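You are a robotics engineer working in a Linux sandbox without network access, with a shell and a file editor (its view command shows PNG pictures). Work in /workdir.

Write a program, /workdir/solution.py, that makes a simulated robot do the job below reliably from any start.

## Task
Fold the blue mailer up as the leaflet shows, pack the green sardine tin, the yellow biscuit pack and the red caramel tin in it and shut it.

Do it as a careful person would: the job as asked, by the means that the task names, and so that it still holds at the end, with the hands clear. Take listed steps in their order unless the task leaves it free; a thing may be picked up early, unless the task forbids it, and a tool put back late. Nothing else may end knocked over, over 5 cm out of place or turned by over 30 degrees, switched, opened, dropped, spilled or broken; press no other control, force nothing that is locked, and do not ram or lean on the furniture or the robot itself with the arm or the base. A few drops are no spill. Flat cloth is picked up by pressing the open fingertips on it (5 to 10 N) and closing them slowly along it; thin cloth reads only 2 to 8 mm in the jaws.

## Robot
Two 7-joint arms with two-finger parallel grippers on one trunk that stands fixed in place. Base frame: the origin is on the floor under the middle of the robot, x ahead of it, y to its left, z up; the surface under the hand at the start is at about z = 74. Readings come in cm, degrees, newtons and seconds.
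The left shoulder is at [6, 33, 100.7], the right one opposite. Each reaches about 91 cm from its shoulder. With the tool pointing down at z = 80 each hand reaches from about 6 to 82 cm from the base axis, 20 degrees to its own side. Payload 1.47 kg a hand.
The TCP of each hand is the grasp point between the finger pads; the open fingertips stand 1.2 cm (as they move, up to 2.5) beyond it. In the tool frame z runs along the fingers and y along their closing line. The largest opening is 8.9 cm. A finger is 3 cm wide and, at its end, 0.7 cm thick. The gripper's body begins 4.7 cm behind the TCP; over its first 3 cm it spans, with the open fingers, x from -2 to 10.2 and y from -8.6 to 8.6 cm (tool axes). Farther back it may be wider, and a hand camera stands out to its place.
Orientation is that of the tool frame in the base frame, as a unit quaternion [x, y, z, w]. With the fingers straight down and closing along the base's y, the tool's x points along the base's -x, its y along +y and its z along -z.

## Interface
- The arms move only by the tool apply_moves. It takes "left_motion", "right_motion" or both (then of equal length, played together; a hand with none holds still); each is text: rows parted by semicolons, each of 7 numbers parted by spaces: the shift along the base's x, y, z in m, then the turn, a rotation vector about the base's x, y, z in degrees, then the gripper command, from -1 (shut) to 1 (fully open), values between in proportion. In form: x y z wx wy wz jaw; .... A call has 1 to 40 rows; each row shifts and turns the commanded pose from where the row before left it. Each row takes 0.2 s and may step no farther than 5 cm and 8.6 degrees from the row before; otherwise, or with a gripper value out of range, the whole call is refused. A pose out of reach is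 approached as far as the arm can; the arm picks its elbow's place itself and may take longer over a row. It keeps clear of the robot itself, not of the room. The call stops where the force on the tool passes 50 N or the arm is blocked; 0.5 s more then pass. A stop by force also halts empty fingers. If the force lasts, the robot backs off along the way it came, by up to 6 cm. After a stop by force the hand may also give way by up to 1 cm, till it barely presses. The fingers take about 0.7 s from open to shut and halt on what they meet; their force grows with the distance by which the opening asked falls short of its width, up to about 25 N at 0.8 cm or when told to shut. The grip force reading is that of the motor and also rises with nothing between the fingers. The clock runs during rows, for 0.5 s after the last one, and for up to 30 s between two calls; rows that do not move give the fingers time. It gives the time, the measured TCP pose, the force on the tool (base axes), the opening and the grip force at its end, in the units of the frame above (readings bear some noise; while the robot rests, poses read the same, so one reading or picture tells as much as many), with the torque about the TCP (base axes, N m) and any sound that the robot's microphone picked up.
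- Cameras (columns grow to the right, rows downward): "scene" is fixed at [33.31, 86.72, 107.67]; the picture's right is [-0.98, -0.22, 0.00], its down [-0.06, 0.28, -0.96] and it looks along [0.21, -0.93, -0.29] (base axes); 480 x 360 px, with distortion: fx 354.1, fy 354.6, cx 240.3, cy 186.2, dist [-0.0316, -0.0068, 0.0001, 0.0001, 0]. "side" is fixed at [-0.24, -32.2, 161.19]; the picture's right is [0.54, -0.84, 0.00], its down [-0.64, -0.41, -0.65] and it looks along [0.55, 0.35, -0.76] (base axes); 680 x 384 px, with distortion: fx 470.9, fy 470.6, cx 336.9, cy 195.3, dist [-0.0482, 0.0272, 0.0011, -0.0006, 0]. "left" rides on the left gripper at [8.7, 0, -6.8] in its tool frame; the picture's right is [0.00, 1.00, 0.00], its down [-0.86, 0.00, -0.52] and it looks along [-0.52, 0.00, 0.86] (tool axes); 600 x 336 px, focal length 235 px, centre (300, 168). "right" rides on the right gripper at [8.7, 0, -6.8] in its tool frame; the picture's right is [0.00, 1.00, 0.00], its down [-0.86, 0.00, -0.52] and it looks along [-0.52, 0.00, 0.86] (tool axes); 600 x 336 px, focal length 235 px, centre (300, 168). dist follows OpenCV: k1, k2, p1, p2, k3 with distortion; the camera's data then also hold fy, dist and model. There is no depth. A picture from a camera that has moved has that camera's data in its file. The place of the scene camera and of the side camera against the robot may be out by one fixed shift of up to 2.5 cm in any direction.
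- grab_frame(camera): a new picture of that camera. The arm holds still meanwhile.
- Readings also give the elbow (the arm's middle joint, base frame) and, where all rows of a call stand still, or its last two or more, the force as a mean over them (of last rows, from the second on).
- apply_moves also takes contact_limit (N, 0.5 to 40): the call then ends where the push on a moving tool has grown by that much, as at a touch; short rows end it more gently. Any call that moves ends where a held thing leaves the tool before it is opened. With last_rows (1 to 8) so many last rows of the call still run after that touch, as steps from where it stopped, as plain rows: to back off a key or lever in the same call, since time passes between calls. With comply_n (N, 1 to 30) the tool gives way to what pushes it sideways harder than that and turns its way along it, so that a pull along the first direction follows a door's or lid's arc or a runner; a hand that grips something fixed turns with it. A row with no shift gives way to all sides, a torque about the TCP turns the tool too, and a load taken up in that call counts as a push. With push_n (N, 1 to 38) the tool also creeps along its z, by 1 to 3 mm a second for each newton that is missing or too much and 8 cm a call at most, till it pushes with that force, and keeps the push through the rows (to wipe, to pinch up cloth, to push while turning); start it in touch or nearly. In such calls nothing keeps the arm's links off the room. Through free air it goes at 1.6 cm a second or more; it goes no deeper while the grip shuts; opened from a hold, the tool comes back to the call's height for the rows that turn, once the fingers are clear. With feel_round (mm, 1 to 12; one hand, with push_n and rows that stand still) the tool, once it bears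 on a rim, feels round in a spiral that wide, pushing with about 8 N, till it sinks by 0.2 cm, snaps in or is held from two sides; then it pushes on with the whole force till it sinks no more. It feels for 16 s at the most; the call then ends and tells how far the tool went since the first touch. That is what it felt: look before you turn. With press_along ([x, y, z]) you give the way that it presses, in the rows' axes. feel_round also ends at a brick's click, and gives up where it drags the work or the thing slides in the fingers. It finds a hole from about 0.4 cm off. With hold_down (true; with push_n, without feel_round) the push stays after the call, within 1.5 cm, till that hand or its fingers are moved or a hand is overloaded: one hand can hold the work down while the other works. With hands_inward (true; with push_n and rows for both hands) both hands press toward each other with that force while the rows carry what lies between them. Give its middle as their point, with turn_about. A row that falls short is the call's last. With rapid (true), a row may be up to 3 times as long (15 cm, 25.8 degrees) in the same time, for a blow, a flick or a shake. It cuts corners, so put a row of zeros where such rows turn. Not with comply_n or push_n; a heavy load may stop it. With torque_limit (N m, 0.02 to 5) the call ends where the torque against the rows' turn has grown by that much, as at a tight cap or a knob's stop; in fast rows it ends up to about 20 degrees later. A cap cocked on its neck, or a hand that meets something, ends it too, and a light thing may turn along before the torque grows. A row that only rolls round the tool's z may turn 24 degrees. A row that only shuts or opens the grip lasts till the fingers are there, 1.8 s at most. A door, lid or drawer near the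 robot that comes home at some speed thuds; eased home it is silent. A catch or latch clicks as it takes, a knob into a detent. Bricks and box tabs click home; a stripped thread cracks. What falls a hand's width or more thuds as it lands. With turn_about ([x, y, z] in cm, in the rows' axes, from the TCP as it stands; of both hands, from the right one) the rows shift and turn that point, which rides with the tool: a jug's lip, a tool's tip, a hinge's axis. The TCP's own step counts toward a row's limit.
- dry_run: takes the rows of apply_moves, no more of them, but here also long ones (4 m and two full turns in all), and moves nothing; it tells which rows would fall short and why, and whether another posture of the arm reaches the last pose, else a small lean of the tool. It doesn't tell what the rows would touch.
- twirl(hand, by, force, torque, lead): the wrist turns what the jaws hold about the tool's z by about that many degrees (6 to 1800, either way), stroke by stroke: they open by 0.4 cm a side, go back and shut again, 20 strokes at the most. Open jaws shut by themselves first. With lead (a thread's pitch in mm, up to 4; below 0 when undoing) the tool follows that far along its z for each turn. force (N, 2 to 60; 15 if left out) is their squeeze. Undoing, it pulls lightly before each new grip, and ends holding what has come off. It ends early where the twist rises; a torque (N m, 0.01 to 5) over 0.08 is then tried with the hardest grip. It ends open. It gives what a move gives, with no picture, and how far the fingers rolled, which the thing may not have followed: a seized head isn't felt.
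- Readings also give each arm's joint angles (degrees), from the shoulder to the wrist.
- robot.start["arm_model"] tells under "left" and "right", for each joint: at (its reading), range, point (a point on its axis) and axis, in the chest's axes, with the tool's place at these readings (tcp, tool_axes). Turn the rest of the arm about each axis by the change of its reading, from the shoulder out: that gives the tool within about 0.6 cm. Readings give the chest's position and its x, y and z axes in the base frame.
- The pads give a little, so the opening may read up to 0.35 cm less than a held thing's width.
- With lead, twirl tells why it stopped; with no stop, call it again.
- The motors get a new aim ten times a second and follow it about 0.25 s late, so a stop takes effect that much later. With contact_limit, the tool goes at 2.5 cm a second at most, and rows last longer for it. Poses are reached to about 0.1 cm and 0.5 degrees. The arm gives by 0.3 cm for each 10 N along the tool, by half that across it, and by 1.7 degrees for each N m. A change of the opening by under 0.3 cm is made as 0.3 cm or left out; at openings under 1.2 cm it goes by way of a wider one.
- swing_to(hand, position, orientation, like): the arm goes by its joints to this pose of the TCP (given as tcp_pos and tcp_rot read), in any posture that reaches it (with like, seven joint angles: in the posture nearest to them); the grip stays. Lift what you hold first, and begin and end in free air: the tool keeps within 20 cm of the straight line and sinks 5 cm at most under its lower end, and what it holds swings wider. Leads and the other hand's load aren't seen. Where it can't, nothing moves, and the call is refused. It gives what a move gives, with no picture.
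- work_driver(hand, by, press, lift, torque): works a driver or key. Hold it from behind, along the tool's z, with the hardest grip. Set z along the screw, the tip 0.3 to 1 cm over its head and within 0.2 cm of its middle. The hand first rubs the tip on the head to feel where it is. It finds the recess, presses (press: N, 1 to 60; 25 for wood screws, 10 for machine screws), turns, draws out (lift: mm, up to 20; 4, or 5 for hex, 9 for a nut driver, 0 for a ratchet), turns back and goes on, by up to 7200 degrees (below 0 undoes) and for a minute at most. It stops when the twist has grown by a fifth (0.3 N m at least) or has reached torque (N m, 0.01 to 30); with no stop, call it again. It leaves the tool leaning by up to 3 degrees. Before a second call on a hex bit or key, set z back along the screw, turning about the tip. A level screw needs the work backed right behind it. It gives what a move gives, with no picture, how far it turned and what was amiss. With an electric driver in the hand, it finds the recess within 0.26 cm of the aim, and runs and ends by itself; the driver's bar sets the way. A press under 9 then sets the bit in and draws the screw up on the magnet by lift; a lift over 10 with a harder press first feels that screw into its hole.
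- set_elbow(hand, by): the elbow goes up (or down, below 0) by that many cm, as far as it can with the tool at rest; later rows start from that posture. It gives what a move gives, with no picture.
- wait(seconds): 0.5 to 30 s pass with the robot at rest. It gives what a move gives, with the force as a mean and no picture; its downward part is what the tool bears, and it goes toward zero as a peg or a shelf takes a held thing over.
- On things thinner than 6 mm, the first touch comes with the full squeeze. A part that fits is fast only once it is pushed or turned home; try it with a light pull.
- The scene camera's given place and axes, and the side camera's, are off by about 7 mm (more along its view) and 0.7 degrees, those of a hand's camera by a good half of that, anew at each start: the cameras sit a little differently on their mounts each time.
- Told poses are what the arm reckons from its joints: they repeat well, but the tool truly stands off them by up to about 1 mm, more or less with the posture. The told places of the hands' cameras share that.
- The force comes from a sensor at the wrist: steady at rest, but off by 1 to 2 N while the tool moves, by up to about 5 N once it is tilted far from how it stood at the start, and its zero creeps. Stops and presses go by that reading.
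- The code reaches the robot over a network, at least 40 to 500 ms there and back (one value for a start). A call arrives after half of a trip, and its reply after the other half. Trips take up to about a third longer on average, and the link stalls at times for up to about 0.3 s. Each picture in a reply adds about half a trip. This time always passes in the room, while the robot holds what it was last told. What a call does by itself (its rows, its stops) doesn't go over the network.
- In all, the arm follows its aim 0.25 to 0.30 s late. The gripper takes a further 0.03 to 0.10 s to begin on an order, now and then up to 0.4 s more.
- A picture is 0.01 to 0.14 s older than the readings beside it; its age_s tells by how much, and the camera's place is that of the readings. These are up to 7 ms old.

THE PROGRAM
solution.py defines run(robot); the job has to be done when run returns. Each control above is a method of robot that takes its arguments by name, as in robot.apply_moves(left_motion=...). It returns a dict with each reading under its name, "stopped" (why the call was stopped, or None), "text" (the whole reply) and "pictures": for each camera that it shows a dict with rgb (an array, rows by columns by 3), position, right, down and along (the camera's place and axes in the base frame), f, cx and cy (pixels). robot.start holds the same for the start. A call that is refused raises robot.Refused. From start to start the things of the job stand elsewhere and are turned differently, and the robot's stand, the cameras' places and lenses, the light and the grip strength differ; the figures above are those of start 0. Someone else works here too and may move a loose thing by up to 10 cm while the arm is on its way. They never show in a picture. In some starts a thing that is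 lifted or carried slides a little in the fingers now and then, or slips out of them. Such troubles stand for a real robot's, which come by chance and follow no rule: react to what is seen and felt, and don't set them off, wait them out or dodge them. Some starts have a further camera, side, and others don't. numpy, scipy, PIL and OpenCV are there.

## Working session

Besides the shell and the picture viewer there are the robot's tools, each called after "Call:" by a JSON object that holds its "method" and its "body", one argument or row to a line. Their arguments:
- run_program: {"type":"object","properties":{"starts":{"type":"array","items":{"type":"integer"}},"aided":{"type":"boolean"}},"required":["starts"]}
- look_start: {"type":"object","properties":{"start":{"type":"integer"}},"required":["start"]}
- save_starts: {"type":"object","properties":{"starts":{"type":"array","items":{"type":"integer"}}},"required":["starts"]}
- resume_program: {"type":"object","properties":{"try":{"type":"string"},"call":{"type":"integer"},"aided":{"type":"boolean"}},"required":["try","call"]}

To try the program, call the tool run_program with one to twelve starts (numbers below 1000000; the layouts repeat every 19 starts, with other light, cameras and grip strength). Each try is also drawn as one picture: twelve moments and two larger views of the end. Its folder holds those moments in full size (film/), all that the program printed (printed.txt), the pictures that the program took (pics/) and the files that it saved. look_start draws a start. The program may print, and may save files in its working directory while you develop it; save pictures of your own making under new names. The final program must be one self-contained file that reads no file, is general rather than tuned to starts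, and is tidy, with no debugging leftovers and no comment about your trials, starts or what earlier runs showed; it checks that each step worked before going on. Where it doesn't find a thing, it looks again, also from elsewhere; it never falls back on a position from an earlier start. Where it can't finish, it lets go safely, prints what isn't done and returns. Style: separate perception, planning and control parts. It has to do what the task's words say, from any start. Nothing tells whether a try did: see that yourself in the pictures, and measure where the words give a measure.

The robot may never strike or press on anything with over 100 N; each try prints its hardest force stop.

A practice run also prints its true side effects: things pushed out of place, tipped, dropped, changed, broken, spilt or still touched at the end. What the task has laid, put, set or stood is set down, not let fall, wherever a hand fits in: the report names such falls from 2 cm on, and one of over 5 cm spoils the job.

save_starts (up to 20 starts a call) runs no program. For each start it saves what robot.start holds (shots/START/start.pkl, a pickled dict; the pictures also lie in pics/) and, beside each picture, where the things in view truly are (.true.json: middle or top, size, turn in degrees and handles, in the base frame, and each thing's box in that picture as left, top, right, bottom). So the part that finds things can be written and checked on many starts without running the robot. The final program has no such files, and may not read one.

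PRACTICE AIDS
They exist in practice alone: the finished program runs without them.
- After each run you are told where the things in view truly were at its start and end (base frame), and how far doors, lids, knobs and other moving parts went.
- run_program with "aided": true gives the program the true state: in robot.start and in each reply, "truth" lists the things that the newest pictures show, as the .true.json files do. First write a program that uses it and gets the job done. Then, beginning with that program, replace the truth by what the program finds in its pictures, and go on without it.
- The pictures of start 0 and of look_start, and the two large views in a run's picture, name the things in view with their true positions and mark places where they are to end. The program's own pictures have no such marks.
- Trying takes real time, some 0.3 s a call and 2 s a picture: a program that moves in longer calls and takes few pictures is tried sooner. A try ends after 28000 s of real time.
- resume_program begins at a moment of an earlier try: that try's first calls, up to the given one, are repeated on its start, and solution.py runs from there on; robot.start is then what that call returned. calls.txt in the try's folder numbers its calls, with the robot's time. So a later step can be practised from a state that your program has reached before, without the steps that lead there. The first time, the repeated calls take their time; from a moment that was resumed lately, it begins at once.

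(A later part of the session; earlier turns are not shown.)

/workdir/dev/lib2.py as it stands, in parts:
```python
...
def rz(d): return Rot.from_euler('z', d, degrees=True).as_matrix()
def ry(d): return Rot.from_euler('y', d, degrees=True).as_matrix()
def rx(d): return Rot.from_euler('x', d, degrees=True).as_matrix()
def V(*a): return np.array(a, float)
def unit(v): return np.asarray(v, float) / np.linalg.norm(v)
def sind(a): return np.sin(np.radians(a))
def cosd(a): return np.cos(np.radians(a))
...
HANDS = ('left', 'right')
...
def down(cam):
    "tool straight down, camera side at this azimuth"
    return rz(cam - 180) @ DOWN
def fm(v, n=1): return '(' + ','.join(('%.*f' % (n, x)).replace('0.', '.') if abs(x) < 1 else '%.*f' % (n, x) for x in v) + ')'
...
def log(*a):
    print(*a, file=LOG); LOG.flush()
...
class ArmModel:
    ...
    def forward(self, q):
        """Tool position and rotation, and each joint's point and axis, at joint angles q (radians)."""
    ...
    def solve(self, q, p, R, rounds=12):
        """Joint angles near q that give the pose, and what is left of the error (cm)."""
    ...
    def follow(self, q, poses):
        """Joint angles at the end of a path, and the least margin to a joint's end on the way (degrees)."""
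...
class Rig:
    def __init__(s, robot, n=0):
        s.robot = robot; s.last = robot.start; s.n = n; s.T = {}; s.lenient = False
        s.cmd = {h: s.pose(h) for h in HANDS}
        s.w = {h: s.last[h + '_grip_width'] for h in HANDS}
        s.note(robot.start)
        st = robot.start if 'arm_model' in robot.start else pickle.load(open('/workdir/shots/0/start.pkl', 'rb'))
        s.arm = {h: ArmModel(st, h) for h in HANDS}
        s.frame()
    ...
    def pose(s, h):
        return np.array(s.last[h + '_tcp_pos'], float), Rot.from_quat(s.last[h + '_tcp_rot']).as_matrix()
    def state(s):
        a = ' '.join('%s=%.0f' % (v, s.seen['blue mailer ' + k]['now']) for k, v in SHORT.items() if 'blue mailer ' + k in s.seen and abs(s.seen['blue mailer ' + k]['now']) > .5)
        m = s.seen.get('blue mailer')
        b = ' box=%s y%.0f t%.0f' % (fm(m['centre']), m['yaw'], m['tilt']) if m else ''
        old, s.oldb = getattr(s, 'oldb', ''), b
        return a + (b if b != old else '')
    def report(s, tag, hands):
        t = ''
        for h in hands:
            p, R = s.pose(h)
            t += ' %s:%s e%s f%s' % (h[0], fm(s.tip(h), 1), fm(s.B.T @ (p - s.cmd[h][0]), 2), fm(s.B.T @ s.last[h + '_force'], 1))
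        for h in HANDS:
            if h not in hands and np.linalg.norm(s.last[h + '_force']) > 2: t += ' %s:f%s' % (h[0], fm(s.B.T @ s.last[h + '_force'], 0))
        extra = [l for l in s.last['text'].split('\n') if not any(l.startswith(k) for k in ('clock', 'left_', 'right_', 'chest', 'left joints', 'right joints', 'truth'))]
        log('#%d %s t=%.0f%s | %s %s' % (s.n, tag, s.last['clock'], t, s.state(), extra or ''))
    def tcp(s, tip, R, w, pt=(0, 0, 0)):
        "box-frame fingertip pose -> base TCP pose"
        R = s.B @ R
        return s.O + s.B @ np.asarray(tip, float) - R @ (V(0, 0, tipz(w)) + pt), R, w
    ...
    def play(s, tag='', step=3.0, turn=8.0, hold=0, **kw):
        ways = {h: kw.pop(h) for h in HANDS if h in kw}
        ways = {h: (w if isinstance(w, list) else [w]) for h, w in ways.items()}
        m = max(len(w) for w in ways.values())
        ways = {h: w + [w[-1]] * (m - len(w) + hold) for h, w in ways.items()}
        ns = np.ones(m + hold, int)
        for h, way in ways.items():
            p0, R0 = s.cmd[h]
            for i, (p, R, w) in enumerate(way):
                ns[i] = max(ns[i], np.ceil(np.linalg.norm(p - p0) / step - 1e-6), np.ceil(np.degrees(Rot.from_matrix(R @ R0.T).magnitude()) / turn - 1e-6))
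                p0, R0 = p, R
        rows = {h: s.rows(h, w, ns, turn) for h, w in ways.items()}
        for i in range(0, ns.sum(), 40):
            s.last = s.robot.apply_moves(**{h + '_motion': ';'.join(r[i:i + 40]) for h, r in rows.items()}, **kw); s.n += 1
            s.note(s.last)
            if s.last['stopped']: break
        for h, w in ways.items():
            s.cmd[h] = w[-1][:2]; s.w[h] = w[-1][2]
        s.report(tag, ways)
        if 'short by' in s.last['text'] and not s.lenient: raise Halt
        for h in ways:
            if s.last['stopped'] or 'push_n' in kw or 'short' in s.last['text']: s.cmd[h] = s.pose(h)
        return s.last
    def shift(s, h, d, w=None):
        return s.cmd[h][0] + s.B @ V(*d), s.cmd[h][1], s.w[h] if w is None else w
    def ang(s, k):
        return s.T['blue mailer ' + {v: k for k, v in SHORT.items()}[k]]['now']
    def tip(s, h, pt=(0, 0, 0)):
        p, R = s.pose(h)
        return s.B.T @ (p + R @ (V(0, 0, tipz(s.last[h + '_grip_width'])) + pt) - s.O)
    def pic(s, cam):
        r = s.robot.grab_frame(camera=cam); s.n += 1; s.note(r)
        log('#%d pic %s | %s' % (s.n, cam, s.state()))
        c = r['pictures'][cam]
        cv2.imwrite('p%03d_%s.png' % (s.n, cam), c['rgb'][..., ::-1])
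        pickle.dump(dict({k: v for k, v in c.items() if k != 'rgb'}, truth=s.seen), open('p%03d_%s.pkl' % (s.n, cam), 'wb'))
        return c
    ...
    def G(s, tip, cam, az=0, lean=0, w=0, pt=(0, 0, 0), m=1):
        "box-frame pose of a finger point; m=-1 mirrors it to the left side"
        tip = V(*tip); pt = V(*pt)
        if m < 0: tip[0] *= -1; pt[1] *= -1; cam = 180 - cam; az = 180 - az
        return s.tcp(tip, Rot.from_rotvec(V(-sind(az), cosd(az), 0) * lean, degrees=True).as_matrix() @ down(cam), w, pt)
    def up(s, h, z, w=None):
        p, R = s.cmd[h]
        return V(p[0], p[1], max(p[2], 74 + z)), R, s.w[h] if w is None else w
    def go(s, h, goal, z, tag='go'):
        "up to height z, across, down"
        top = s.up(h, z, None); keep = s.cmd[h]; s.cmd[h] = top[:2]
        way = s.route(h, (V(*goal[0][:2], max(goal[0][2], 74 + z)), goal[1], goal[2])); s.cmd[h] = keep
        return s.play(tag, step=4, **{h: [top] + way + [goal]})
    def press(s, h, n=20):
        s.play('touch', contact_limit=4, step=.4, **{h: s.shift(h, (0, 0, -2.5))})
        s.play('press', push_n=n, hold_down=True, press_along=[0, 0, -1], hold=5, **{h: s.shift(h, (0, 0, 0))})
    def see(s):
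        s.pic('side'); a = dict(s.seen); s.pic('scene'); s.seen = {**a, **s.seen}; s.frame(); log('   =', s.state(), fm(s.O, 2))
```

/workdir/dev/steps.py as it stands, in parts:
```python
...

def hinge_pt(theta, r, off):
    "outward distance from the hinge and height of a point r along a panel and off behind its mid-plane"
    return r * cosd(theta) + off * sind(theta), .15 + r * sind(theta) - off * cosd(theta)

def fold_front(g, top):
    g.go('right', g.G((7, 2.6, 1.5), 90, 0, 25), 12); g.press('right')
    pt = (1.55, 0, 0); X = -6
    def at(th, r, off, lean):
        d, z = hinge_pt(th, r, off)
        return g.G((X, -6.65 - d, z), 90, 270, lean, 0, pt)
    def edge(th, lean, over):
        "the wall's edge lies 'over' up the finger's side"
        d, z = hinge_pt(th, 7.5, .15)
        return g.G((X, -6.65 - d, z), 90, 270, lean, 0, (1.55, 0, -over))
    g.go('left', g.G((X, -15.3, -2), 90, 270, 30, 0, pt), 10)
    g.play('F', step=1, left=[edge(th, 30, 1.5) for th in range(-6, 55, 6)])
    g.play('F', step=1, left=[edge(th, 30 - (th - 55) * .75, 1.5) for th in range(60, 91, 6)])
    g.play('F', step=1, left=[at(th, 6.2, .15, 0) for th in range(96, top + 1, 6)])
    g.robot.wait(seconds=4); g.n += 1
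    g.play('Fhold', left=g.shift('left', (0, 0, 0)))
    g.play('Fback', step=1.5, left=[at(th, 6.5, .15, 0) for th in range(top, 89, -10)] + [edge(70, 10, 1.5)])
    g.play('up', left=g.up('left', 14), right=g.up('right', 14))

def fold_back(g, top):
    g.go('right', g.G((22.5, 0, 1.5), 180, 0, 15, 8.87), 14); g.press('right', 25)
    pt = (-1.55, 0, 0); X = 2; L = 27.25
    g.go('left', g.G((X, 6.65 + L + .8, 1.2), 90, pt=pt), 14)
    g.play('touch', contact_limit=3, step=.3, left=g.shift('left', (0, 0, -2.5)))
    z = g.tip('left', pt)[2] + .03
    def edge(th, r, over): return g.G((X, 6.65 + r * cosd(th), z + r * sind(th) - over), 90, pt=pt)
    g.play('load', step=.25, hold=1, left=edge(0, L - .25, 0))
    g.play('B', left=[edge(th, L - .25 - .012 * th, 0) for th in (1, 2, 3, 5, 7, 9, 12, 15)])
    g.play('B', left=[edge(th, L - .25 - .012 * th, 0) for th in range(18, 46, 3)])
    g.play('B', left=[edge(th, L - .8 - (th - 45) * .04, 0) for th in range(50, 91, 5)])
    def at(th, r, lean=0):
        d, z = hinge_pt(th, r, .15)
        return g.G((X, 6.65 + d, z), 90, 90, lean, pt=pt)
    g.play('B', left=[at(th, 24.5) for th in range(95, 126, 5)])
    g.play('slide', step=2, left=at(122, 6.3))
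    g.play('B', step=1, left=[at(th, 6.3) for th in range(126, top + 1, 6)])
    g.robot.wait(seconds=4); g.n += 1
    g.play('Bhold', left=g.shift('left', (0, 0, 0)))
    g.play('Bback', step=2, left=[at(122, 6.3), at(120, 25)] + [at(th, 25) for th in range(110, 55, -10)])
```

```bash
cd /workdir; ./L 200 | grep -v '^#'
```

```text
 > 5 0.8 hand (.0,5.9,-.0) 0 blank (.2,3.3,.0) -2 f (-.4,-2.1,5.3)
 > 5 0.8 hand (.1,-2.8,.0) 25 blank (-.3,-1.5,.0) 3 f (.6,1.6,4.9)
 > 5 0.8 hand (-.0,-3.1,-.0) -25 blank (.1,-.8,.0) 0 f (-.8,2.3,7.0)
 > 12 0.8 hand (.2,5.6,-.1) -1 blank (.4,4.5,.0) -2 f (.9,-4.5,10.3)
 > 12 0.8 hand (-.1,-2.6,-.1) 25 blank (-.6,-1.8,.0) 3 f (-.6,3.0,12.4)
 > 12 0.8 hand (-.2,-.8,.2) -6 blank (.1,-.0,.0) 0 f (-1.3,-.5,3.4)
 > 25 0.8 hand (.7,5.3,-.1) -1 blank (1.1,4.3,.0) -2 f (-1.4,-9.7,23.0)
 > 25 0.8 hand (-.2,-2.1,-.8) 25 blank (-.0,-.1,.0) 0 f (2.1,5.7,15.7)
 > 25 0.8 hand (.0,-3.1,-1.3) -24 blank (-.3,-1.1,.0) -1 f (1.5,6.1,17.7)
 > 12 2.5 hand (-.0,5.3,.4) -1 blank (.3,4.4,.0) -2 f (-2.3,-6.9,17.5)
 > 12 2.5 hand (-.3,-2.4,-.1) 26 blank (.1,-1.1,.0) 2 f (-.4,4.6,10.7)
 > 12 2.5 hand (.1,-3.0,.0) -25 blank (-.1,-1.7,.0) -2 f (-.3,4.9,13.5)
 > 12 0.3 hand (.0,5.5,.3) -1 blank (.4,4.8,.0) -1 f (-.4,-4.9,13.6)
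 > 12 0.3 hand (-.2,-2.4,-.4) 25 blank (-.0,-1.1,.0) 2 f (-1.1,4.0,12.0)
 > 12 0.3 hand (.2,-2.9,.0) -24 blank (.6,-2.1,.0) -6 f (1.8,4.6,11.6)
```

```bash
cd /workdir; python3 - <<'E'
s=open('dev/steps.py').read()
i=s.index('def hinge_pt'); j=s.index('def fold_front')
new='''
def yaw_of(g): return np.degrees(np.arctan2(g.B[1, 0], g.B[0, 0]))
def swivel(g, by):
    "left finger pushes the left panel's edge"
    sg = np.sign(by); h = 'left'
    start = V(-23.3, sg * 8.0, 0); pivot = V(14.5, 6, 0)
    g.go(h, g.G(start + V(0, 0, 1.2), 0), 6)
    g.play('touch', contact_limit=3, step=.3, left=g.shift(h, (0, 0, -2.5)))
    z = g.tip(h)[2] + .03
    c = V(-23.3, sg * 6.85, z)
    g.play('swivel', step=1, left=[g.G(c, 0)] + [g.G(pivot + rz(a) @ (c - pivot), a) for a in np.linspace(0, by, 8)[1:]])
    g.play('up', left=g.up(h, 8))

def drag(g, h, x, y):
    d = V(x, y, 74) - g.O
    g.go(h, g.G((0, 4, 1.5), 0), 6)
    g.play('touch', contact_limit=4, step=.4, **{h: g.shift(h, (0, 0, -2.5))})
    p, R = g.cmd[h]
    g.play('drag', push_n=14, press_along=[0, 0, -1], step=.7, **{h: [(p, R, 0)] * 3 + [(p + d + unit(d) * .6, R, 0)]})
    g.play('up', **{h: g.up(h, 10)})

''' + s[i:j] + '''
def fold_front(g, top):
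    h = 'right'
    g.go('left', g.G((7, 2.6, 1.5), 90, 0, 25, m=-1), 10); g.press('left', 25)
    pt = (1.55, 0, 0); X = 6
    def at(th, r, off, lean):
        d, z = hinge_pt(th, r, off)
        return g.G((X, -6.65 - d, z), 90, 270, lean, 0, pt)
    def edge(th, lean, over, r=7.5):
        "the wall's edge lies 'over' up the finger's side"
        d, z = hinge_pt(th, r, .15)
        return g.G((X, -6.65 - d, z + dz), 90, 270, lean, 0, (1.55, 0, -over))
    g.go(h, g.G((X, -15, 1.2), 90, 270, 0, 0, pt), 10)
    g.play('touch', contact_limit=3, step=.3, right=g.shift(h, (0, 0, -2.5)))
    dz = g.tip(h, pt)[2]
    g.play('load', step=.25, hold=1, right=edge(0, 0, 0, 7.05))
    g.play('pry', right=[edge(th, 2 * th, 0, 7.05) for th in (1.5, 3, 5, 7)])
    g.play('pry', right=[edge(th, 2 * th, 0, 7.05) for th in (10, 13, 16, 20)])
    g.play('F', step=1, right=[edge(th, 40, (th - 20) * .05, 7.2) for th in range(25, 51, 5)])
    g.play('F', step=1, right=[edge(th, 40 - (th - 50), 1.5) for th in range(55, 91, 5)])
    g.play('F', step=1, right=[at(th, 6.2, .15, 0) for th in range(96, top + 1, 6)])
    g.robot.wait(seconds=4); g.n += 1
    g.play('Fhold', right=g.shift(h, (0, 0, 0)))
    g.play('Fback', step=1.5, right=[at(th, 6.5, .15, 0) for th in range(top, 89, -10)] + [edge(70, 10, 1.5)])
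    g.play('up', left=g.up('left', 14), right=g.up('right', 14))

''' + s[s.index('def fold_back'):]
open('dev/steps.py','w').write(new)
E
./X <<'E'
def main(robot):
    g = Rig(robot)
    swivel(g, -90 - yaw_of(g)); g.see()
    drag(g, 'left', 37, 28); g.see()
    fold_front(g, 132); g.see()
E
```

```text
(no output)
```

Call:
{"method": "run_program", "body": {
  "starts": [6],
  "aided": true
}}

```text
start 6: the program ran to its end; ended at 46 s after 19 calls; force stops 0; side effects: gift mailer is still touched; gift mailer front is still touched; picture: runs/021_start6/film.png
truly, at the start (base frame, cm): blue mailer middle [45.3, 34.0, 74.1], turned -109.0 degrees; green sardine tin middle [45.3, -3.2, 76.0], turned -144.0 degrees; blue mailer inside top [45.7, 33.9, 74.3], turned -109.0 degrees; yellow biscuit pack middle [50.8, -10.9, 76.0], turned -144.0 degrees; red caramel tin middle [56.3, -18.5, 76.0], turned -144.0 degrees; goods board middle [51.1, -11.3, 74.5], turned -144.0 degrees; blue mailer back wall middle [55.1, 30.6, 74.1], turned to -0.0 degrees (shut 90.0, open 0.0); blue mailer left back ear middle [59.5, 43.4, 74.1], turned to 0.0 degrees (shut 90.0, open 0.0); blue mailer lid middle [64.8, 27.2, 74.1], turned to 0.0 degrees (shut 90.0, open 0.0); blue mailer left outer wall middle [50.2, 47.8, 74.1], turned to 0.0 degrees (shut 90.0, open 0.0); blue mailer left lid wing middle [69.0, 39.0, 74.1], turned to 0.0 degrees (shut 90.0, open 0.0); blue mailer right back ear middle [50.5, 17.9, 74.1], turned to 0.0 degrees (shut 90.0, open 0.0); blue mailer left wall top middle [51.5, 51.7, 74.1], turned to 0.0 degrees (shut 90.0, open 0.0); blue mailer right lid wing middle [60.7, 15.3, 74.1], turned to 0.0 degrees (shut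 90.0, open 0.0); blue mailer right outer wall middle [40.5, 20.3, 74.1], turned to 0.0 degrees (shut 90.0, open 0.0); blue mailer front wall middle [35.5, 37.5, 74.1], turned to 0.0 degrees (shut 90.0, open 0.0)
truly, at the end (base frame, cm): blue mailer middle [38.4, 28.7, 74.1], turned -93.0 degrees; green sardine tin middle [45.3, -3.2, 76.0], turned -144.0 degrees; blue mailer inside top [38.8, 28.7, 74.3], turned -93.0 degrees; yellow biscuit pack middle [50.8, -10.9, 76.0], turned -144.0 degrees; blue mailer left outer wall middle [39.2, 43.3, 74.2], turned to 0.0 degrees (shut 90.0, open 0.0); blue mailer front wall middle [28.0, 29.3, 74.2], turned to 1.5 degrees (shut 90.0, open 0.0); blue mailer right front ear middle [27.3, 15.8, 74.2], turned to 0.0 degrees (shut 90.0, open 0.0); blue mailer left back ear middle [49.4, 41.6, 74.2], turned to 0.0 degrees (shut 90.0, open 0.0); blue mailer left wall top middle [39.4, 47.4, 74.2], turned to -0.0 degrees (shut 90.0, open 0.0); blue mailer back wall middle [48.8, 28.2, 74.2], turned to 0.0 degrees (shut 90.0, open 0.0); blue mailer left front ear middle [28.9, 42.8, 74.2], turned to 0.0 degrees (shut 90.0, open 0.0); blue mailer left inner wall middle [39.6, 51.4, 74.2], turned to 0.0 degrees (shut 90.0, open 0.0); blue mailer right outer wall middle [37.5, 14.2, 74.2], turned to 0.0 degrees (shut 90.0, open 0.0); blue mailer left lid wing middle [59.7, 40.1, 74.2], turned to 0.0 degrees (shut 90.0, open 0.0); blue mailer lid middle [59.0, 27.6, 74.2], turned to -0.0 degrees (shut 90.0, open 0.0); blue mailer right wall top middle [37.3, 10.1, 74.2], turned to 0.0 degrees (shut 90.0, open 0.0)
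truly, parts that move: blue mailer back wall turns from 90 (shut) to 0 (open) degrees: -0 at the start, -0 to -0 on the way, 0 at the end; blue mailer left back ear turns from 90 (shut) to 0 (open) degrees: 0 at the start, 0 to 0 on the way, 0 at the end; blue mailer lid turns from 90 (shut) to 0 (open) degrees: 0 at the start, 0 to 0 on the way, -0 at the end; blue mailer left outer wall turns from 90 (shut) to 0 (open) degrees: 0 at the start, 0 to 0 on the way, 0 at the end; blue mailer left lid wing turns from 90 (shut) to 0 (open) degrees: 0 at the start, 0 to 0 on the way, 0 at the end; blue mailer right back ear turns from 90 (shut) to 0 (open) degrees: 0 at the start, 0 to 0 on the way, 0 at the end; blue mailer left wall top turns from 90 (shut) to 0 (open) degrees: 0 at the start, 0 to 0 on the way, -0 at the end; blue mailer right lid wing turns from 90 (shut) to 0 (open) degrees: 0 at the start, 0 to 0 on the way, 0 at the end
```

```bash
cd /workdir; ./L 240
```

```text
 route margin left -8.7 [-184. -35. 161. 100. 15. 48. -139.]
#1 go t=8 l:(-23.3,8.1,1.4) e(.00,.13,.22) f(.4,.3,-.2) | box=(45.3,34.0,74.1) y-109 t0 
#2 touch t=11 l:(-23.2,8.1,-.0) e(.06,.15,1.25) f(-.1,.2,-.1) | ["stopped in row 7 (left hand): TOUCH"]
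#3 swivel t=15 l:(-21.5,-5.7,.3) e(-.04,.05,.29) f(-.8,2.3,5.7) | box=(41.6,33.4,74.2) y-94 t0 
#4 up t=16 l:(-21.3,-5.8,5.5) e(.09,-.05,-.02) f(.0,.9,.1) | 
#5 pic side | 
#6 pic scene | 
 = (41.56,33.38,74.00)
#7 go t=19 l:(.0,3.9,1.5) e(.05,-.07,.00) f(.1,-.4,-.5) | 
#8 touch t=21 l:(.0,4.0,.3) e(.03,-.03,1.29) f(.4,-.2,.8) | box=(41.6,33.4,74.1) y-94 t0 ["stopped in row 5 (left hand): TOUCH"]
#9 drag t=25 l:(5.9,.0,.3) e(-.27,.56,-.03) f(-4.7,1.7,15.1) | box=(38.2,28.7,74.1) y-94 t0 
#10 up t=26 l:(6.2,-.6,7.0) e(.27,-.57,-.55) f(.1,-.4,.0) | box=(38.2,28.7,74.2) y-94 t0 
#11 pic side | 
#12 pic scene | 
 = (38.20,28.70,74.00)
#13 go t=31 l:(-6.7,2.0,1.0) e(.30,-.64,-.54) f(-.1,-.0,.3) | 
#14 touch t=32 l:(-6.8,2.0,.5) e(.20,-.61,1.45) f(-.1,.1,2.2) | box=(38.2,28.7,74.1) y-94 t0 ["stopped in row 3 (left hand): TOUCH"]
#15 press t=34 l:(-6.8,2.0,.3) e(-.02,-.01,-.13) f(1.8,-6.8,24.3) | 
#16 go t=40 r:(6.0,-16.6,1.2) e(.01,-.01,.00) f(-.3,-.3,.3) l:f(1,-6,24) | 
#17 touch t=42 r:(6.1,-16.6,.0) e(.08,-.02,1.31) f(.3,-.1,.2) l:f(2,-6,24) | ["stopped in row 6 (right hand): TOUCH"]
#18 load t=44 r:(5.9,-15.5,.0) e(-.05,-.21,.03) f(1.2,-3.7,.9) l:f(1,-6,23) | box=(38.3,28.7,74.1) y-93 t0 
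#19 pry t=46 r:(6.0,-15.3,.1) e(-.01,.25,-.29) f(-.0,-2.8,.1) l:f(1,-6,26) | F=2 box=(38.4,28.7,74.1) y-93 t0 ['right hand out of reach, approached as far as the arm can: row 3 (row 3: the arm would meet the other arm; short by 0.2 cm and 4
HALT
```

```bash
cd /workdir; python3 - <<'E'
import pickle,numpy as np
for s in range(19):
    st=pickle.load(open(f'shots/{s}/start.pkl','rb'))
    print(s,np.round(st['left_tcp_pos']),np.round(st['left_joint angles']).astype(int),np.round(st['right_tcp_pos']),np.round(st['right_joint angles']).astype(int))
print(st['arm_model']['left']['range'], st['arm_model']['right']['range'])
print(np.round(st['arm_model']['left']['point'],1).tolist()); print(st['arm_model']['left']['at'])
E
```

```text
0 [57. 18. 98.] [   1   12   17  101   -4   67 -161] [ 46. -26. 102.] [  88  -40  -61  121  -34   83 -141]
1 [ 54.  36. 101.] [  96  -27  -86  107  -28   77 -162] [51. -9. 99.] [   5    8   24  104   -4   69 -150]
2 [ 49.  20. 100.] [ 100  -23  -74  116  -23   72 -146] [ 42. -20. 106.] [  81  -31  -47  120  -22   84 -139]
3 [ 43.  16. 101.] [  40  -13  -14  123   -3   70 -153] [ 39. -25. 105.] [  74  -42  -43  128  -28   86 -138]
4 [ 46.   5. 101.] [  24    3   11  106   -1   71 -144] [ 47. -44. 105.] [-79 -22  55 115  18  78 150]
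5 [ 46.  22. 103.] [  75  -21  -52  119  -17   75 -151] [ 42. -19. 108.] [  82  -29  -47  116  -21   85 -139]
6 [ 55.  34. 101.] [-102  -28   87  106   28   77  158] [ 50.  -8. 100.] [   9    6   22  105   -2   69 -148]
7 [ 43.  17. 103.] [  39  -15  -14  122   -4   72 -153] [ 42. -19. 102.] [  81  -29  -50  125  -22   76 -139]
8 [ 44.  15. 102.] [  40  -12  -13  121   -3   70 -152] [ 46. -19. 100.] [  94  -28  -64  122  -26   73 -138]
9 [ 45.   9. 100.] [  28   -3    3  115    0   68 -149] [ 49. -39.  99.] [-85 -22  68 119  22  71 154]
10 [ 49.  26. 100.] [  79  -17  -63  119  -16   69 -157] [ 43. -17. 107.] [  84  -25  -49  115  -19   82 -140]
11 [ 38.   8. 106.] [  42  -14   -4  116   -1   78 -142] [ 60. -29.  99.] [ -56   40   82   95  -40   81 -149]
12 [ 40.  23. 106.] [  37  -24  -16  124   -7   80 -157] [ 38. -11. 107.] [  48  -18  -11  118   -4   80 -142]
13 [ 44.  13. 102.] [  48  -10  -20  117   -3   72 -150] [ 38. -27. 107.] [  73  -45  -41  127  -28   91 -139]
14 [ 40.  23. 106.] [  82  -41  -47  124  -29   87 -135] [ 45. -10. 103.] [  31   -5   -1  113    0   72 -150]
15 [ 42.  20. 101.] [  84  -33  -52  126  -26   77 -136] [ 45. -10.  98.] [  29   -3    2  118    0   64 -149]
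16 [ 49.  10. 105.] [  20    1    9  102    0   77 -152] [ 46. -38. 104.] [-60 -22  45 120  16  76 159]
17 [ 42.  18. 105.] [  63  -21  -34  121  -12   77 -147] [ 45. -11. 104.] [  31   -6   -1  112    0   74 -150]
18 [46. 23. 99.] [  81  -26  -58  126  -23   70 -146] [ 42. -19. 107.] [  82  -30  -47  118  -22   84 -139]
[[-175.0, 175.0], [-116.0, 118.0], [-175.0, 175.0], [-3.0, 181.0], [-175.0, 175.0], [-95.0, 178.0], [-175.0, 175.0]] [[-175.0, 175.0], [-116.0, 118.0], [-175.0, 175.0], [-3.0, 181.0], [-175.0, 175.0], [-95.0, 178.0], [-175.0, 175.0]]
[[6.0, 33.0, 0.0], [6.0, 33.0, 0.0], [4.0, 45.6, 26.4], [8.8, 43.8, 27.6], [39.2, 27.0, 22.6], [39.2, 27.0, 22.6], [45.6, 22.7, 12.9]]
[80.97, -25.69, -58.05, 125.82, -23.1, 69.92, -146.11]
```

```bash
cd /workdir; python3 - <<'E'
s=open('dev/lib2.py').read()
s=s.replace('''            if s.last['stopped'] or 'push_n' in kw or 'short' in s.last['text']: s.cmd[h] = s.pose(h)
''','''            if s.last['stopped'] or 'short' in s.last['text'] or (h in s.stale and np.linalg.norm(s.last[h + '_force']) < 2):
                s.cmd[h] = s.pose(h); s.stale.discard(h)
            if 'push_n' in kw:
                p, R = s.pose(h); s.cmd[h] = (p - np.array(s.last[h + '_force']) * V(.06, .06, .03), s.cmd[h][1]); s.stale.add(h)
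''').replace("s.lenient = False","s.lenient = False; s.stale = set(HANDS)")
i=s.index('    def go(s'); j=s.index('    def see(s')
s=s[:i]+'''    def posture(s, h, poses):
        arm = s.arm[h]; p, R = poses[0][:2]; side = 1 if h == 'left' else -1
        d = p - 25 * R[:, 2] - arm.points[0]; az = np.arctan2(d[1], d[0]); best = None
        dense = [poses[0][:2]]
        for p1, R1, *_ in poses[1:]:
            p0, R0 = dense[-1]; rv = Rot.from_matrix(R1 @ R0.T).as_rotvec()
            n = int(max(1, np.ceil(np.linalg.norm(p1 - p0) / 5), np.ceil(np.linalg.norm(rv) / .3)))
            dense += [(p0 + (p1 - p0) * t, Rot.from_rotvec(rv * t).as_matrix() @ R0) for t in np.arange(1, n + 1) / n]
        for bias in (0, 30, -30):
            q = np.r_[az, np.radians([10, 0, 100, 0, 70, 0])]
            here, R0 = arm.forward(q)[:2]
            z0, z1 = R0[:, 2], R[:, 2]; ax = np.cross(z0, z1); sw = ax / (np.linalg.norm(ax) + 1e-9) * np.arctan2(np.linalg.norm(ax), z0 @ z1)
            for t in (.25, .5, .75, 1, 1):
                q[2] = np.radians(bias * side)
                q, e = arm.solve(q, here + (p - here) * t, Rot.from_rotvec(sw * t).as_matrix() @ R0)
            D = arm.forward(q)[1].T @ R
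            roll = np.arctan2(D[1, 0], D[0, 0]) * np.sign(arm.forward(q)[3][6] @ z1)
            q[6] = (q[6] + roll + np.pi) % (2 * np.pi) - np.pi
            q, e = arm.solve(q, p, R)
            m = arm.follow(q, dense)[1]
            sc = min(m, 15) - abs(bias) / 10
            if best is None or sc > best[0]: best = sc, q, m
            if m > 15: break
        if best[2] < 8: log('   margin', h, round(best[2], 1), np.degrees(best[1]).round())
        return np.degrees(best[1])
    def go(s, h, goal, z, tag='go', then=()):
        "up to height z, swing across, down"
        top = s.up(h, z, goal[2])
        s.play(tag + '^', step=4, **{h: top})
        hover = (V(*goal[0][:2], max(goal[0][2], 74 + z)), goal[1], goal[2])
        s.swing(h, hover, [goal, *then])
        return s.play(tag, step=4, **{h: goal})
    def swing(s, h, pose, then=()):
        q = s.posture(h, [pose, *then])
        s.last = s.robot.swing_to(hand=h, position=pose[0].tolist(), orientation=Rot.from_matrix(pose[1]).as_quat().tolist(), like=q.tolist()); s.n += 1
        s.cmd[h] = pose[:2]; s.stale.discard(h)
        s.report('swing%s' % np.round(s.last[h + '_joint angles']).astype(int).tolist(), [h])
    def press(s, h, n=20, lean=(0, 0, 0)):
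        "lean: sideways force (box frame) that the blank is to put on the hand"
        s.play('touch', contact_limit=4, step=.4, **{h: s.shift(h, (0, 0, -2.5))})
        kw = dict(push_n=n, hold_down=True, press_along=[0, 0, -1])
        s.play('press', hold=5, **kw, **{h: s.shift(h, (0, 0, 0))})
        f = (s.B.T @ s.last[h + '_force'] - lean) * V(1, 1, 0)
        s.play('ease', hold=3, step=.2, **kw, **{h: s.shift(h, f * .075)})
'''+s[j:]
s=s.replace('''        log('#%d %s t=%.0f%s | %s %s' % (s.n, tag, s.last['clock'], t, s.state(), extra or ''))''','''        if tag.endswith('^') and not extra: return
        log('#%d %s t=%.0f%s | %s %s' % (s.n, tag, s.last['clock'], t, s.state(), extra or ''))''')
s=s.replace("        log('#%d pic %s | %s' % (s.n, cam, s.state()))\n","").replace("log('   =', s.state(), fm(s.O, 2))","log('#%d =' % s.n, s.state(), fm(s.O, 2))")
open('dev/lib2.py','w').write(s)
s=open('dev/steps.py').read()
s=s.replace("g.press('left', 25)","g.press('left', 25, (0, 2, 0))")
s=s.replace('''    g.play('load', step=.25, hold=1, right=edge(0, 0, 0, 7.05))
    g.play('pry', right=[edge(th, 2 * th, 0, 7.05) for th in (1.5, 3, 5, 7)])
    g.play('pry', right=[edge(th, 2 * th, 0, 7.05) for th in (10, 13, 16, 20)])
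    g.play('F', step=1, right=[edge(th, 40, (th - 20) * .05, 7.2) for th in range(25, 51, 5)])
    g.play('F', step=1, right=[edge(th, 40 - (th - 50), 1.5) for th in range(55, 91, 5)])
''','''    g.play('load', step=.25, hold=1, right=edge(0, 0, 0, 6.85))
    g.play('pry', right=[edge(th, 1.5 * th, 0, 6.85) for th in (1.5, 3, 5, 7)])
    g.play('pry', right=[edge(th, min(20, 1.5 * th), 0, 6.85) for th in (10, 13, 16, 20)])
    g.play('F', step=1, right=[edge(th, 20, (th - 20) * .04, 7.1) for th in range(25, 51, 5)])
    g.play('F', step=1, right=[edge(th, 20 - (th - 50) / 2, 1.5) for th in range(55, 91, 5)])
''')
s=s.replace("g.go('left', g.G((X, 6.65 + L + .8, 1.2), 90, pt=pt), 14)","g.go('left', g.G((X, 6.65 + L + .6, 1.2), 270, pt=pt), 14, then=[g.G((X, -7, 20), 270, 90, 0), g.G((X, 2, 5), 270, 90, 30)])").replace("pt = (-1.55, 0, 0); X = 2","pt = (1.55, 0, 0); X = 2")
s=s.replace("z + r * sind(th) - over), 90, pt=pt)","z + r * sind(th) - over), 270, pt=pt)").replace("return g.G((X, 6.65 + d, z), 90, 90, lean, pt=pt)","return g.G((X, 6.65 + d, z), 270, 90, lean, pt=pt)")
s=s.replace("at(122, 6.3))","[at(123, 22, 30), at(122, 6.3, 30)])").replace("[at(th, 6.3) for th in range(126","[at(th, 6.3, 30) for th in range(126").replace("[at(122, 6.3), at(120, 25)]","[at(122, 6.3, 30), at(120, 25, 30)]")
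open('dev/steps.py','w').write(s)
E
./X <<'E'
def main(robot):
    g = Rig(robot)
    swivel(g, -90 - yaw_of(g)); g.see()
    drag(g, 'left', 37, 19); g.see()
    fold_front(g, 132); g.see()
    g.play('away', left=g.shift('left', (-12, 0, 5)))
    fold_back(g, 132); g.see()
E
```

```text
(no output)
```

Call:
{"method": "run_program", "body": {
  "starts": [10],
  "aided": true
}}

```text
start 10: the program ran to its end; ended at 112 s after 61 calls; force stops 1, the hardest at 50 N; side effects: gift mailer right inner is still touched; picture: runs/022_start10/film.png
truly, at the start (base frame, cm): blue mailer middle [42.2, 24.0, 74.1], turned -114.0 degrees; green sardine tin middle [36.0, -12.2, 76.0], turned 176.0 degrees; blue mailer inside top [42.5, 23.8, 74.3], turned -114.0 degrees; yellow biscuit pack middle [35.3, -21.6, 76.0], turned 176.0 degrees; red caramel tin middle [34.6, -30.9, 76.0], turned 176.0 degrees; blue mailer back wall middle [51.6, 19.7, 74.1], turned to -0.0 degrees (shut 90.0, open 0.0); blue mailer left back ear middle [57.1, 32.1, 74.1], turned to 0.0 degrees (shut 90.0, open 0.0); blue mailer left outer wall middle [48.2, 37.3, 74.1], turned to 0.0 degrees (shut 90.0, open 0.0); blue mailer lid middle [61.0, 15.5, 74.1], turned to 0.0 degrees (shut 90.0, open 0.0); blue mailer left wall top middle [49.8, 41.0, 74.1], turned to 0.0 degrees (shut 90.0, open 0.0); blue mailer front wall middle [32.7, 28.2, 74.1], turned to 0.0 degrees (shut 90.0, open 0.0); blue mailer left lid wing middle [66.2, 26.9, 74.1], turned to 0.0 degrees (shut 90.0, open 0.0); blue mailer right back ear middle [46.0, 7.4, 74.1], turned to 0.0 degrees (shut 90.0, open 0.0); blue mailer left front ear middle [38.4, 40.5, 74.1], turned to -0.0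 degrees (shut 90.0, open 0.0); blue mailer left inner wall middle [51.5, 44.7, 74.1], turned to 0.0 degrees (shut 90.0, open 0.0); blue mailer right outer wall middle [36.1, 10.7, 74.1], turned to 0.0 degrees (shut 90.0, open 0.0)
truly, at the end (base frame, cm): blue mailer middle [37.3, 19.5, 74.2], turned -93.0 degrees; green sardine tin middle [36.0, -12.2, 76.0], turned 176.0 degrees; blue mailer inside top [37.7, 19.5, 74.3], turned -93.0 degrees; yellow biscuit pack middle [35.3, -21.7, 76.0], turned 176.0 degrees; red caramel tin middle [34.7, -31.0, 76.0], turned 176.0 degrees; blue mailer right inner wall middle [36.2, -3.2, 74.1], turned to 0.2 degrees (shut 90.0, open 0.0); blue mailer right wall top middle [36.4, 0.8, 74.2], turned to -0.0 degrees (shut 90.0, open 0.0); blue mailer right outer wall middle [36.6, 4.9, 74.2], turned to -0.1 degrees (shut 90.0, open 0.0); blue mailer right front ear middle [26.4, 6.5, 74.2], turned to 0.0 degrees (shut 90.0, open 0.0); blue mailer right back ear middle [46.9, 5.5, 74.2], turned to 0.3 degrees (shut 90.0, open 0.0); goods board middle [35.3, -22.2, 74.5], turned 176.0 degrees; blue mailer right lid wing middle [57.4, 6.0, 74.3], turned to -0.1 degrees (shut 90.0, open 0.0); blue mailer lid middle [57.9, 18.5, 74.3], turned to 1.1 degrees (shut 90.0, open 0.0); blue mailer front wall middle [27.0, 20.0, 74.2], turned to 0.1 degrees (shut 90.0, open 0.0); blue mailer back wall middle [47.7, 19.0, 74.2], turned to -0.1 degrees (shut 90.0, open 0.0); blue mailer tuck flap middle [67.8, 18.0, 74.4], turned to -0.2 degrees (shut 90.0, open 0.0)
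truly, parts that move: blue mailer back wall turns from 90 (shut) to 0 (open) degrees: -0 at the start, -0.2 to -0 on the way, -0.1 at the end; blue mailer left back ear turns from 90 (shut) to 0 (open) degrees: 0 at the start, 0 to 0.2 on the way, 0.2 at the end; blue mailer left outer wall turns from 90 (shut) to 0 (open) degrees: 0 at the start, 0 to 0.3 on the way, 0.3 at the end; blue mailer lid turns from 90 (shut) to 0 (open) degrees: 0 at the start, 0 to 8.7 on the way, 1.1 at the end; blue mailer left wall top turns from 90 (shut) to 0 (open) degrees: 0 at the start, 0 to 0 on the way, -0 at the end; blue mailer front wall turns from 90 (shut) to 0 (open) degrees: 0 at the start, 0 to 4.6 on the way, 0.1 at the end; blue mailer left lid wing turns from 90 (shut) to 0 (open) degrees: 0 at the start, -0.3 to 0 on the way, -0.3 at the end; blue mailer right back ear turns from 90 (shut) to 0 (open) degrees: 0 at the start, 0 to 0.3 on the way, 0.3 at the end
```

```bash
cd /workdir; ./L 200
```

```text
#2 swing[-9, 26, 0, 112, 0, 42, -124] t=4 l:(-23.3,8.0,3.6) e(-.01,-.00,.00) f(.0,-.1,-.3) | box=(42.2,24.0,74.1) y-114 t0 
#3 go t=5 l:(-23.3,8.0,1.3) e(-.02,.02,.11) f(-.1,-.3,.0) | 
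#4 touch t=7 l:(-23.3,8.0,-.1) e(.05,-.02,1.16) f(-.1,-.0,.2) | ["stopped in row 7 (left hand): TOUCH"]
#5 swivel t=12 l:(-20.5,-8.6,.2) e(-.16,.15,.30) f(-1.3,2.1,4.7) | box=(37.2,23.3,74.2) y-95 t0 
#6 up t=13 l:(-20.4,-8.8,5.6) e(-.07,-.01,.01) f(-.2,.0,-.2) | 
#8 = (37.20,23.33,74.00)
#10 swing[5, -1, 11, 150, 0, 31, -79] t=16 l:(.0,4.0,3.6) e(.04,.01,-.01) f(-.3,-.3,-.1) | 
#11 go t=17 l:(-.0,3.9,1.5) e(-.03,-.06,-.02) f(-.1,-.2,-.3) | 
#12 touch t=19 l:(-.0,3.9,.2) e(-.01,-.07,1.22) f(-.4,-.7,1.0) | box=(37.2,23.3,74.1) y-95 t0 ["stopped in row 5 (left hand): TOUCH"]
#13 drag t=22 l:(4.7,4.5,.2) e(-.23,.38,-.03) f(-8.3,-1.4,15.1) | box=(37.5,19.4,74.1) y-94 t0 
#14 up t=23 l:(5.0,4.1,7.3) e(-.22,-.48,-.24) f(-.2,-.4,-.3) | box=(37.5,19.4,74.2) y-94 t0 
#16 = (37.52,19.40,74.00)
#18 swing[-3, -7, 0, 149, 35, 47, -33] t=26 l:(-7.0,2.6,7.8) e(-.02,-.00,.03) f(-.3,-.1,.0) | 
#19 go t=27 l:(-7.0,2.6,1.5) e(-.04,.04,-.01) f(-.1,-.2,.2) | 
#20 touch t=28 l:(-7.0,2.6,.4) e(-.03,.03,1.37) f(-.5,-.5,1.8) | box=(37.5,19.4,74.1) y-94 t0 ["stopped in row 5 (left hand): TOUCH"]
#21 press t=30 l:(-7.0,2.6,.3) e(-.03,-.01,-.13) f(1.0,-8.6,25.8) | 
#22 ease t=32 l:(-7.0,2.6,.3) e(-.01,.24,.78) f(1.7,4.3,24.9) | 
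#24 swing[74, 15, -1, 120, 0, 45, 77] t=39 r:(6.0,-16.6,7.6) e(.04,-.07,.00) f(.2,.1,-.2) l:f(2,4,25) | 
#25 go t=40 r:(6.0,-16.6,1.3) e(-.04,-.00,.05) f(.2,.1,.3) l:f(2,4,25) | 
#26 touch t=42 r:(6.0,-16.6,-.0) e(.02,-.02,1.28) f(.1,-.1,-.1) l:f(2,4,25) | ["stopped in row 7 (right hand): TOUCH"]
#27 load t=44 r:(6.0,-15.6,.0) e(-.03,-.56,.03) f(.1,-7.1,.8) l:f(2,4,25) | 
#28 pry t=45 r:(6.0,-15.4,.4) e(.02,-.42,-.18) f(1.3,-7.0,-1.5) l:f(1,4,25) | F=5 box=(37.6,19.4,74.1) y-94 t0 
#29 pry t=47 r:(5.9,-14.6,1.8) e(-.06,-.02,.03) f(.0,-.6,-.4) l:f(-0,3,26) | box=(37.6,19.4,74.1) y-93 t0 
#30 F t=49 r:(5.9,-12.3,3.8) e(-.07,.05,-.03) f(.5,-.6,-.4) l:f(-0,3,26) | 
#31 F t=51 r:(5.9,-8.4,6.2) e(-.07,-.01,.03) f(.3,.0,-.1) l:f(-0,3,26) | 
#32 F t=53 r:(6.0,-4.1,4.9) e(.01,.07,.02) f(.1,.1,-.1) l:f(0,3,26) | 
#34 Fhold t=59 r:(6.0,-4.1,4.9) e(.02,.03,.02) f(.0,-.1,-.2) l:f(-0,3,26) | 
#35 Fback t=61 r:(5.9,-10.5,5.3) e(-.07,.08,-.05) f(.3,-.1,-.3) l:f(0,3,25) | 
#36 up t=63 l:(-6.9,1.7,11.3) e(.22,-.58,-.45) f(-.2,-.2,.0) r:(5.9,-10.6,11.5) e(-.05,.06,-.06) f(.0,.0,-.6) | box=(37.4,19.5,74.2) y-93 t0 
#38 = (37.42,19.46,74.00)
#39 away t=65 l:(-18.9,2.0,16.3) e(-.04,.02,-.01) f(-.0,.1,-.2) | 
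#41 swing[43, -8, -2, 144, 19, 35, -60] t=70 r:(22.6,-.0,12.9) e(.06,-.00,.05) f(.3,-.2,-1.0) | 
#42 go t=71 r:(22.5,.0,1.5) e(-.00,.00,-.01) f(.3,-.4,-.6) | 
#43 touch t=72 r:(22.5,.0,.6) e(.04,.04,1.65) f(.6,-.2,.1) | ["stopped in row 4 (right hand): TOUCH"]
#44 press t=74 r:(22.5,.1,.6) e(-.03,.08,-.08) f(7.2,-5.3,25.9) | 
#45 ease t=76 r:(22.5,.1,.6) e(-.10,.01,.79) f(-1.7,-1.5,24.8) | 
 margin left 6.9 [ 14. 54. 1. 50. -1. 76. -168.]
#47 swing[13, 54, 3, 50, -3, 76, -167] t=81 l:(2.0,36.0,11.6) e(.04,-.07,.02) f(-.4,-.1,.0) r:f(-2,-1,25) | 
#48 go t=82 l:(2.0,36.0,1.2) e(-.00,-.08,-.03) f(-.1,-.3,-.3) r:f(-2,-1,25) | 
#49 touch t=84 l:(2.0,36.0,-.1) e(-.03,-.05,1.15) f(-.3,-.1,.1) r:f(-2,-2,25) | ["stopped in row 7 (left hand): TOUCH"]
#50 load t=86 l:(2.0,35.4,-.0) e(-.02,.21,.11) f(-.8,3.5,-.2) r:f(-2,-2,25) | 
#51 B t=88 l:(1.9,34.4,7.0) e(-.12,.25,.17) f(-1.7,4.5,.4) r:f(-2,-1,25) | L=9 T=3 box=(37.3,19.5,74.2) y-93 t0 
#52 B t=90 l:(2.0,31.4,13.4) e(.04,4.46,-5.19) f(-.2,-.2,1.3) | L=1 ['stops so far: 1, the hardest at 50 N', 'stopped in row 7 (right hand): the force on the tool passed its limit at 50 N (the reading
#53 B t=93 l:(2.0,8.2,24.4) e(-.00,-.05,-.09) f(-.4,-.2,-.1) | L=1 ['stops so far: 1, the hardest at 50 N']
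#54 B t=95 l:(2.0,-5.8,20.1) e(.04,-.07,-.16) f(-.4,-.2,.0) | ['stops so far: 1, the hardest at 50 N']
#55 slide t=98 l:(2.0,4.7,4.7) e(.05,-.03,-.15) f(-.2,.1,.4) r:f(0,-1,2) | L=1 ['stops so far: 1, the hardest at 50 N']
#56 B t=99 l:(2.1,3.8,4.1) e(.07,-.04,-.10) f(-.1,-.1,.1) r:f(1,-1,2) | L=1 ['stops so far: 1, the hardest at 50 N']
#58 Bhold t=104 l:(2.1,3.9,4.1) e(.05,-.02,-.11) f(-.2,-.2,.2) r:f(0,-1,2) | L=1 ['stops so far: 1, the hardest at 50 N']
#59 Bback t=111 l:(2.0,20.9,21.7) e(-.02,.06,-.06) f(.1,.6,.4) r:f(1,-1,3) | L=1 ['stops so far: 1, the hardest at 50 N']
#61 = L=1 (37.33,19.50,74.00)
```

```bash
cd /workdir; grep '^#52' runs/022_start10/log.txt | cut -c80-700; sed -n '50,54p' runs/022_start10/calls.txt | cut -c1-200; ls runs/022_start10/film runs/022_start10/pics | tr '\n' ' ' | cut -c1-900
```

```text
far: 1, the hardest at 50 N', 'stopped in row 7 (right hand): the force on the tool passed its limit at 50 N (the readings are from after the stop); the commanded pose is now the measured one']
50 85.7 s apply_moves
51 87.9 s apply_moves
52 89.8 s apply_moves
53 92.9 s apply_moves
54 94.9 s apply_moves
runs/022_start10/film: 00_0s.png 01_12s.png 02_19s.png 03_28s.png 04_39s.png 05_51s.png 06_58s.png 07_70s.png 08_82s.png 09_95s.png 10_111s.png 11_112s.png  runs/022_start10/pics: 000_left.json 000_left.png 000_right.json 000_right.png 000_scene.json 000_scene.png 000_side.json 000_side.png 009_side.json 009_side.png 010_scene.json 010_scene.png 018_side.json 018_side.png 019_scene.json 019_scene.png 046_side.json 046_side.png 047_scene.json 047_scene.png 076_side.json 076_side.png 077_scene.json 077_scene.png 
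```

View /workdir/runs/022_start10/film.png

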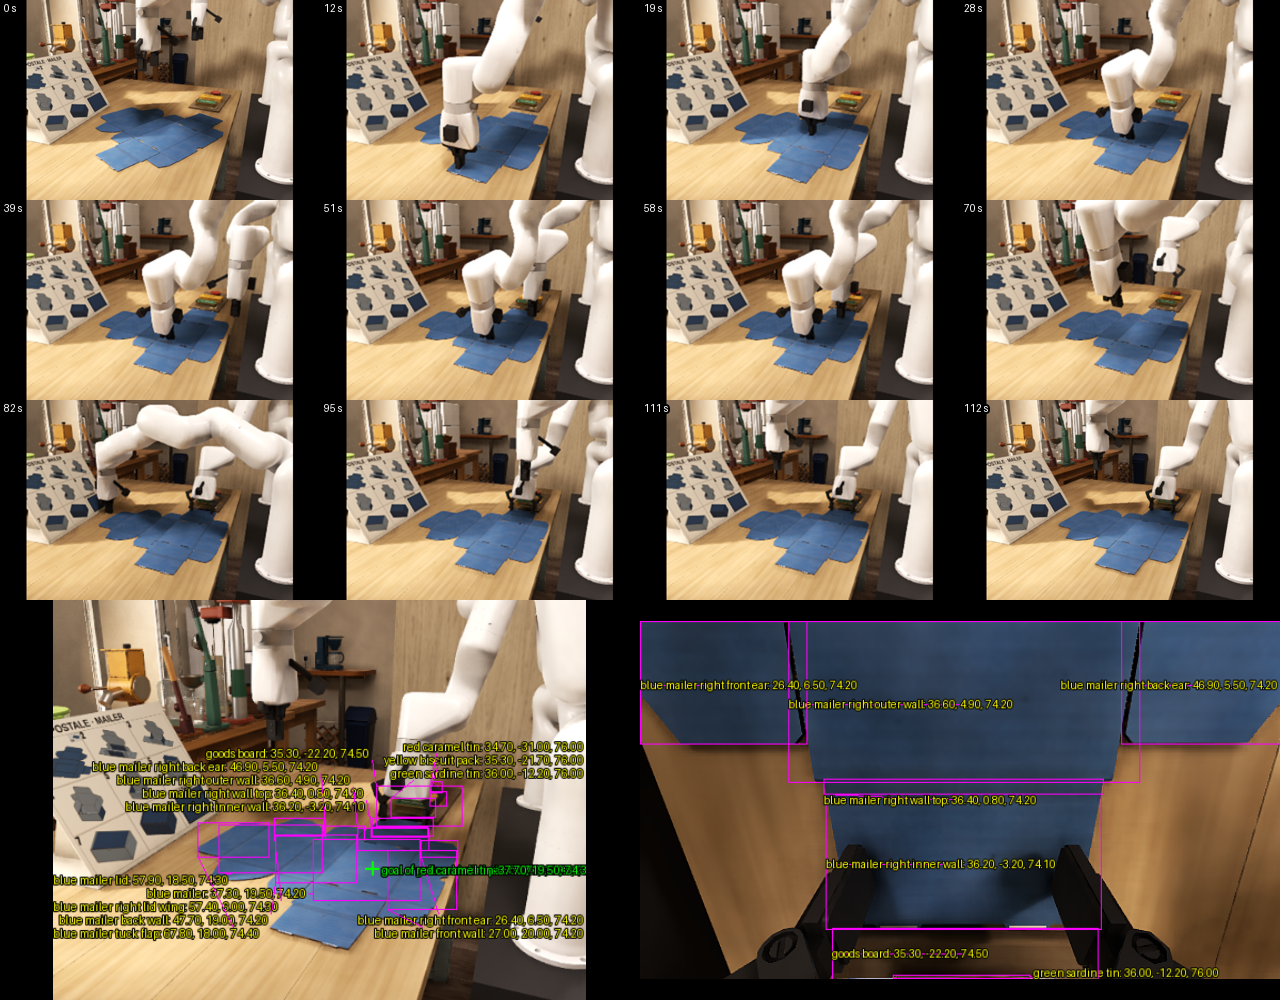

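```bash
cd /workdir; ./X <<'E'
def main(robot):
    g = Rig(robot, 22); h = 'right'; w = 8.87; X = 8
    g.see()
    def P(x, th, r, lean, roll, yaw, up=0, dz=0):
        "pad point x (tool), 'up' above its lower edge, on the wall's edge at angle th"
        R = rz(yaw) @ rx(lean) @ ry(roll) @ down(180)
        return g.tcp((X - x, -6.65 - r * cosd(th), .15 + r * sind(th) + z0 + dz), R, w, V(x, -w / 2, -.15 - up))
    z0 = 0
    g.go(h, P(0, 0, 8.3, 3, 0, 0, dz=1.2), 10)
    for name, yaw in (('yaw', 6), ('level', 0)):
        z0 = 0
        g.play(name, right=P(0, 0, 8.3, 3, 0, yaw, dz=.6))
        g.play('touch', contact_limit=3, step=.3, right=g.shift(h, (0, 0, -2.5)))
        z0 = g.tip(h, V(0, -w / 2, -.15))[2] - .15; log(z0)
        r = 6.95
        g.play('load', step=.25, hold=1, right=P(1.5 if yaw else 0, 0, r, 3, 0, yaw))
        if yaw:
            g.play('roll', right=[P(1.5, k * 2.4, r, 3, k * 6, yaw) for k in (1, 2, 3, 4)])
            g.play('lean', right=[P(1.5, 9.6 + k, r, 3 + 7 * k, 24, yaw - 2 * k) for k in (1, 2, 3)])
        else:
            g.play('roll', right=[P(0, 4, r, 3, 0, 0), P(0, 8, r, 3, 0, 0)] + [P(1.5, 8 + k * .6, r, 3, k * 7.9, 0) for k in (1, 2, 3)])
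            g.play('lean', right=[P(1.5, 9.6 + k, r, 3 + 7 * k, 24, 0) for k in (1, 2, 3)])
        if g.ang('F') > 4:
            g.play('arc', right=[P(1.5, th, r, 24, 24, 0) for th in range(16, 41, 4)])
        if g.ang('F') > 15: break
        g.play('back', right=g.shift(h, (0, -2, .5)))
E
```

```text
(no output)
```

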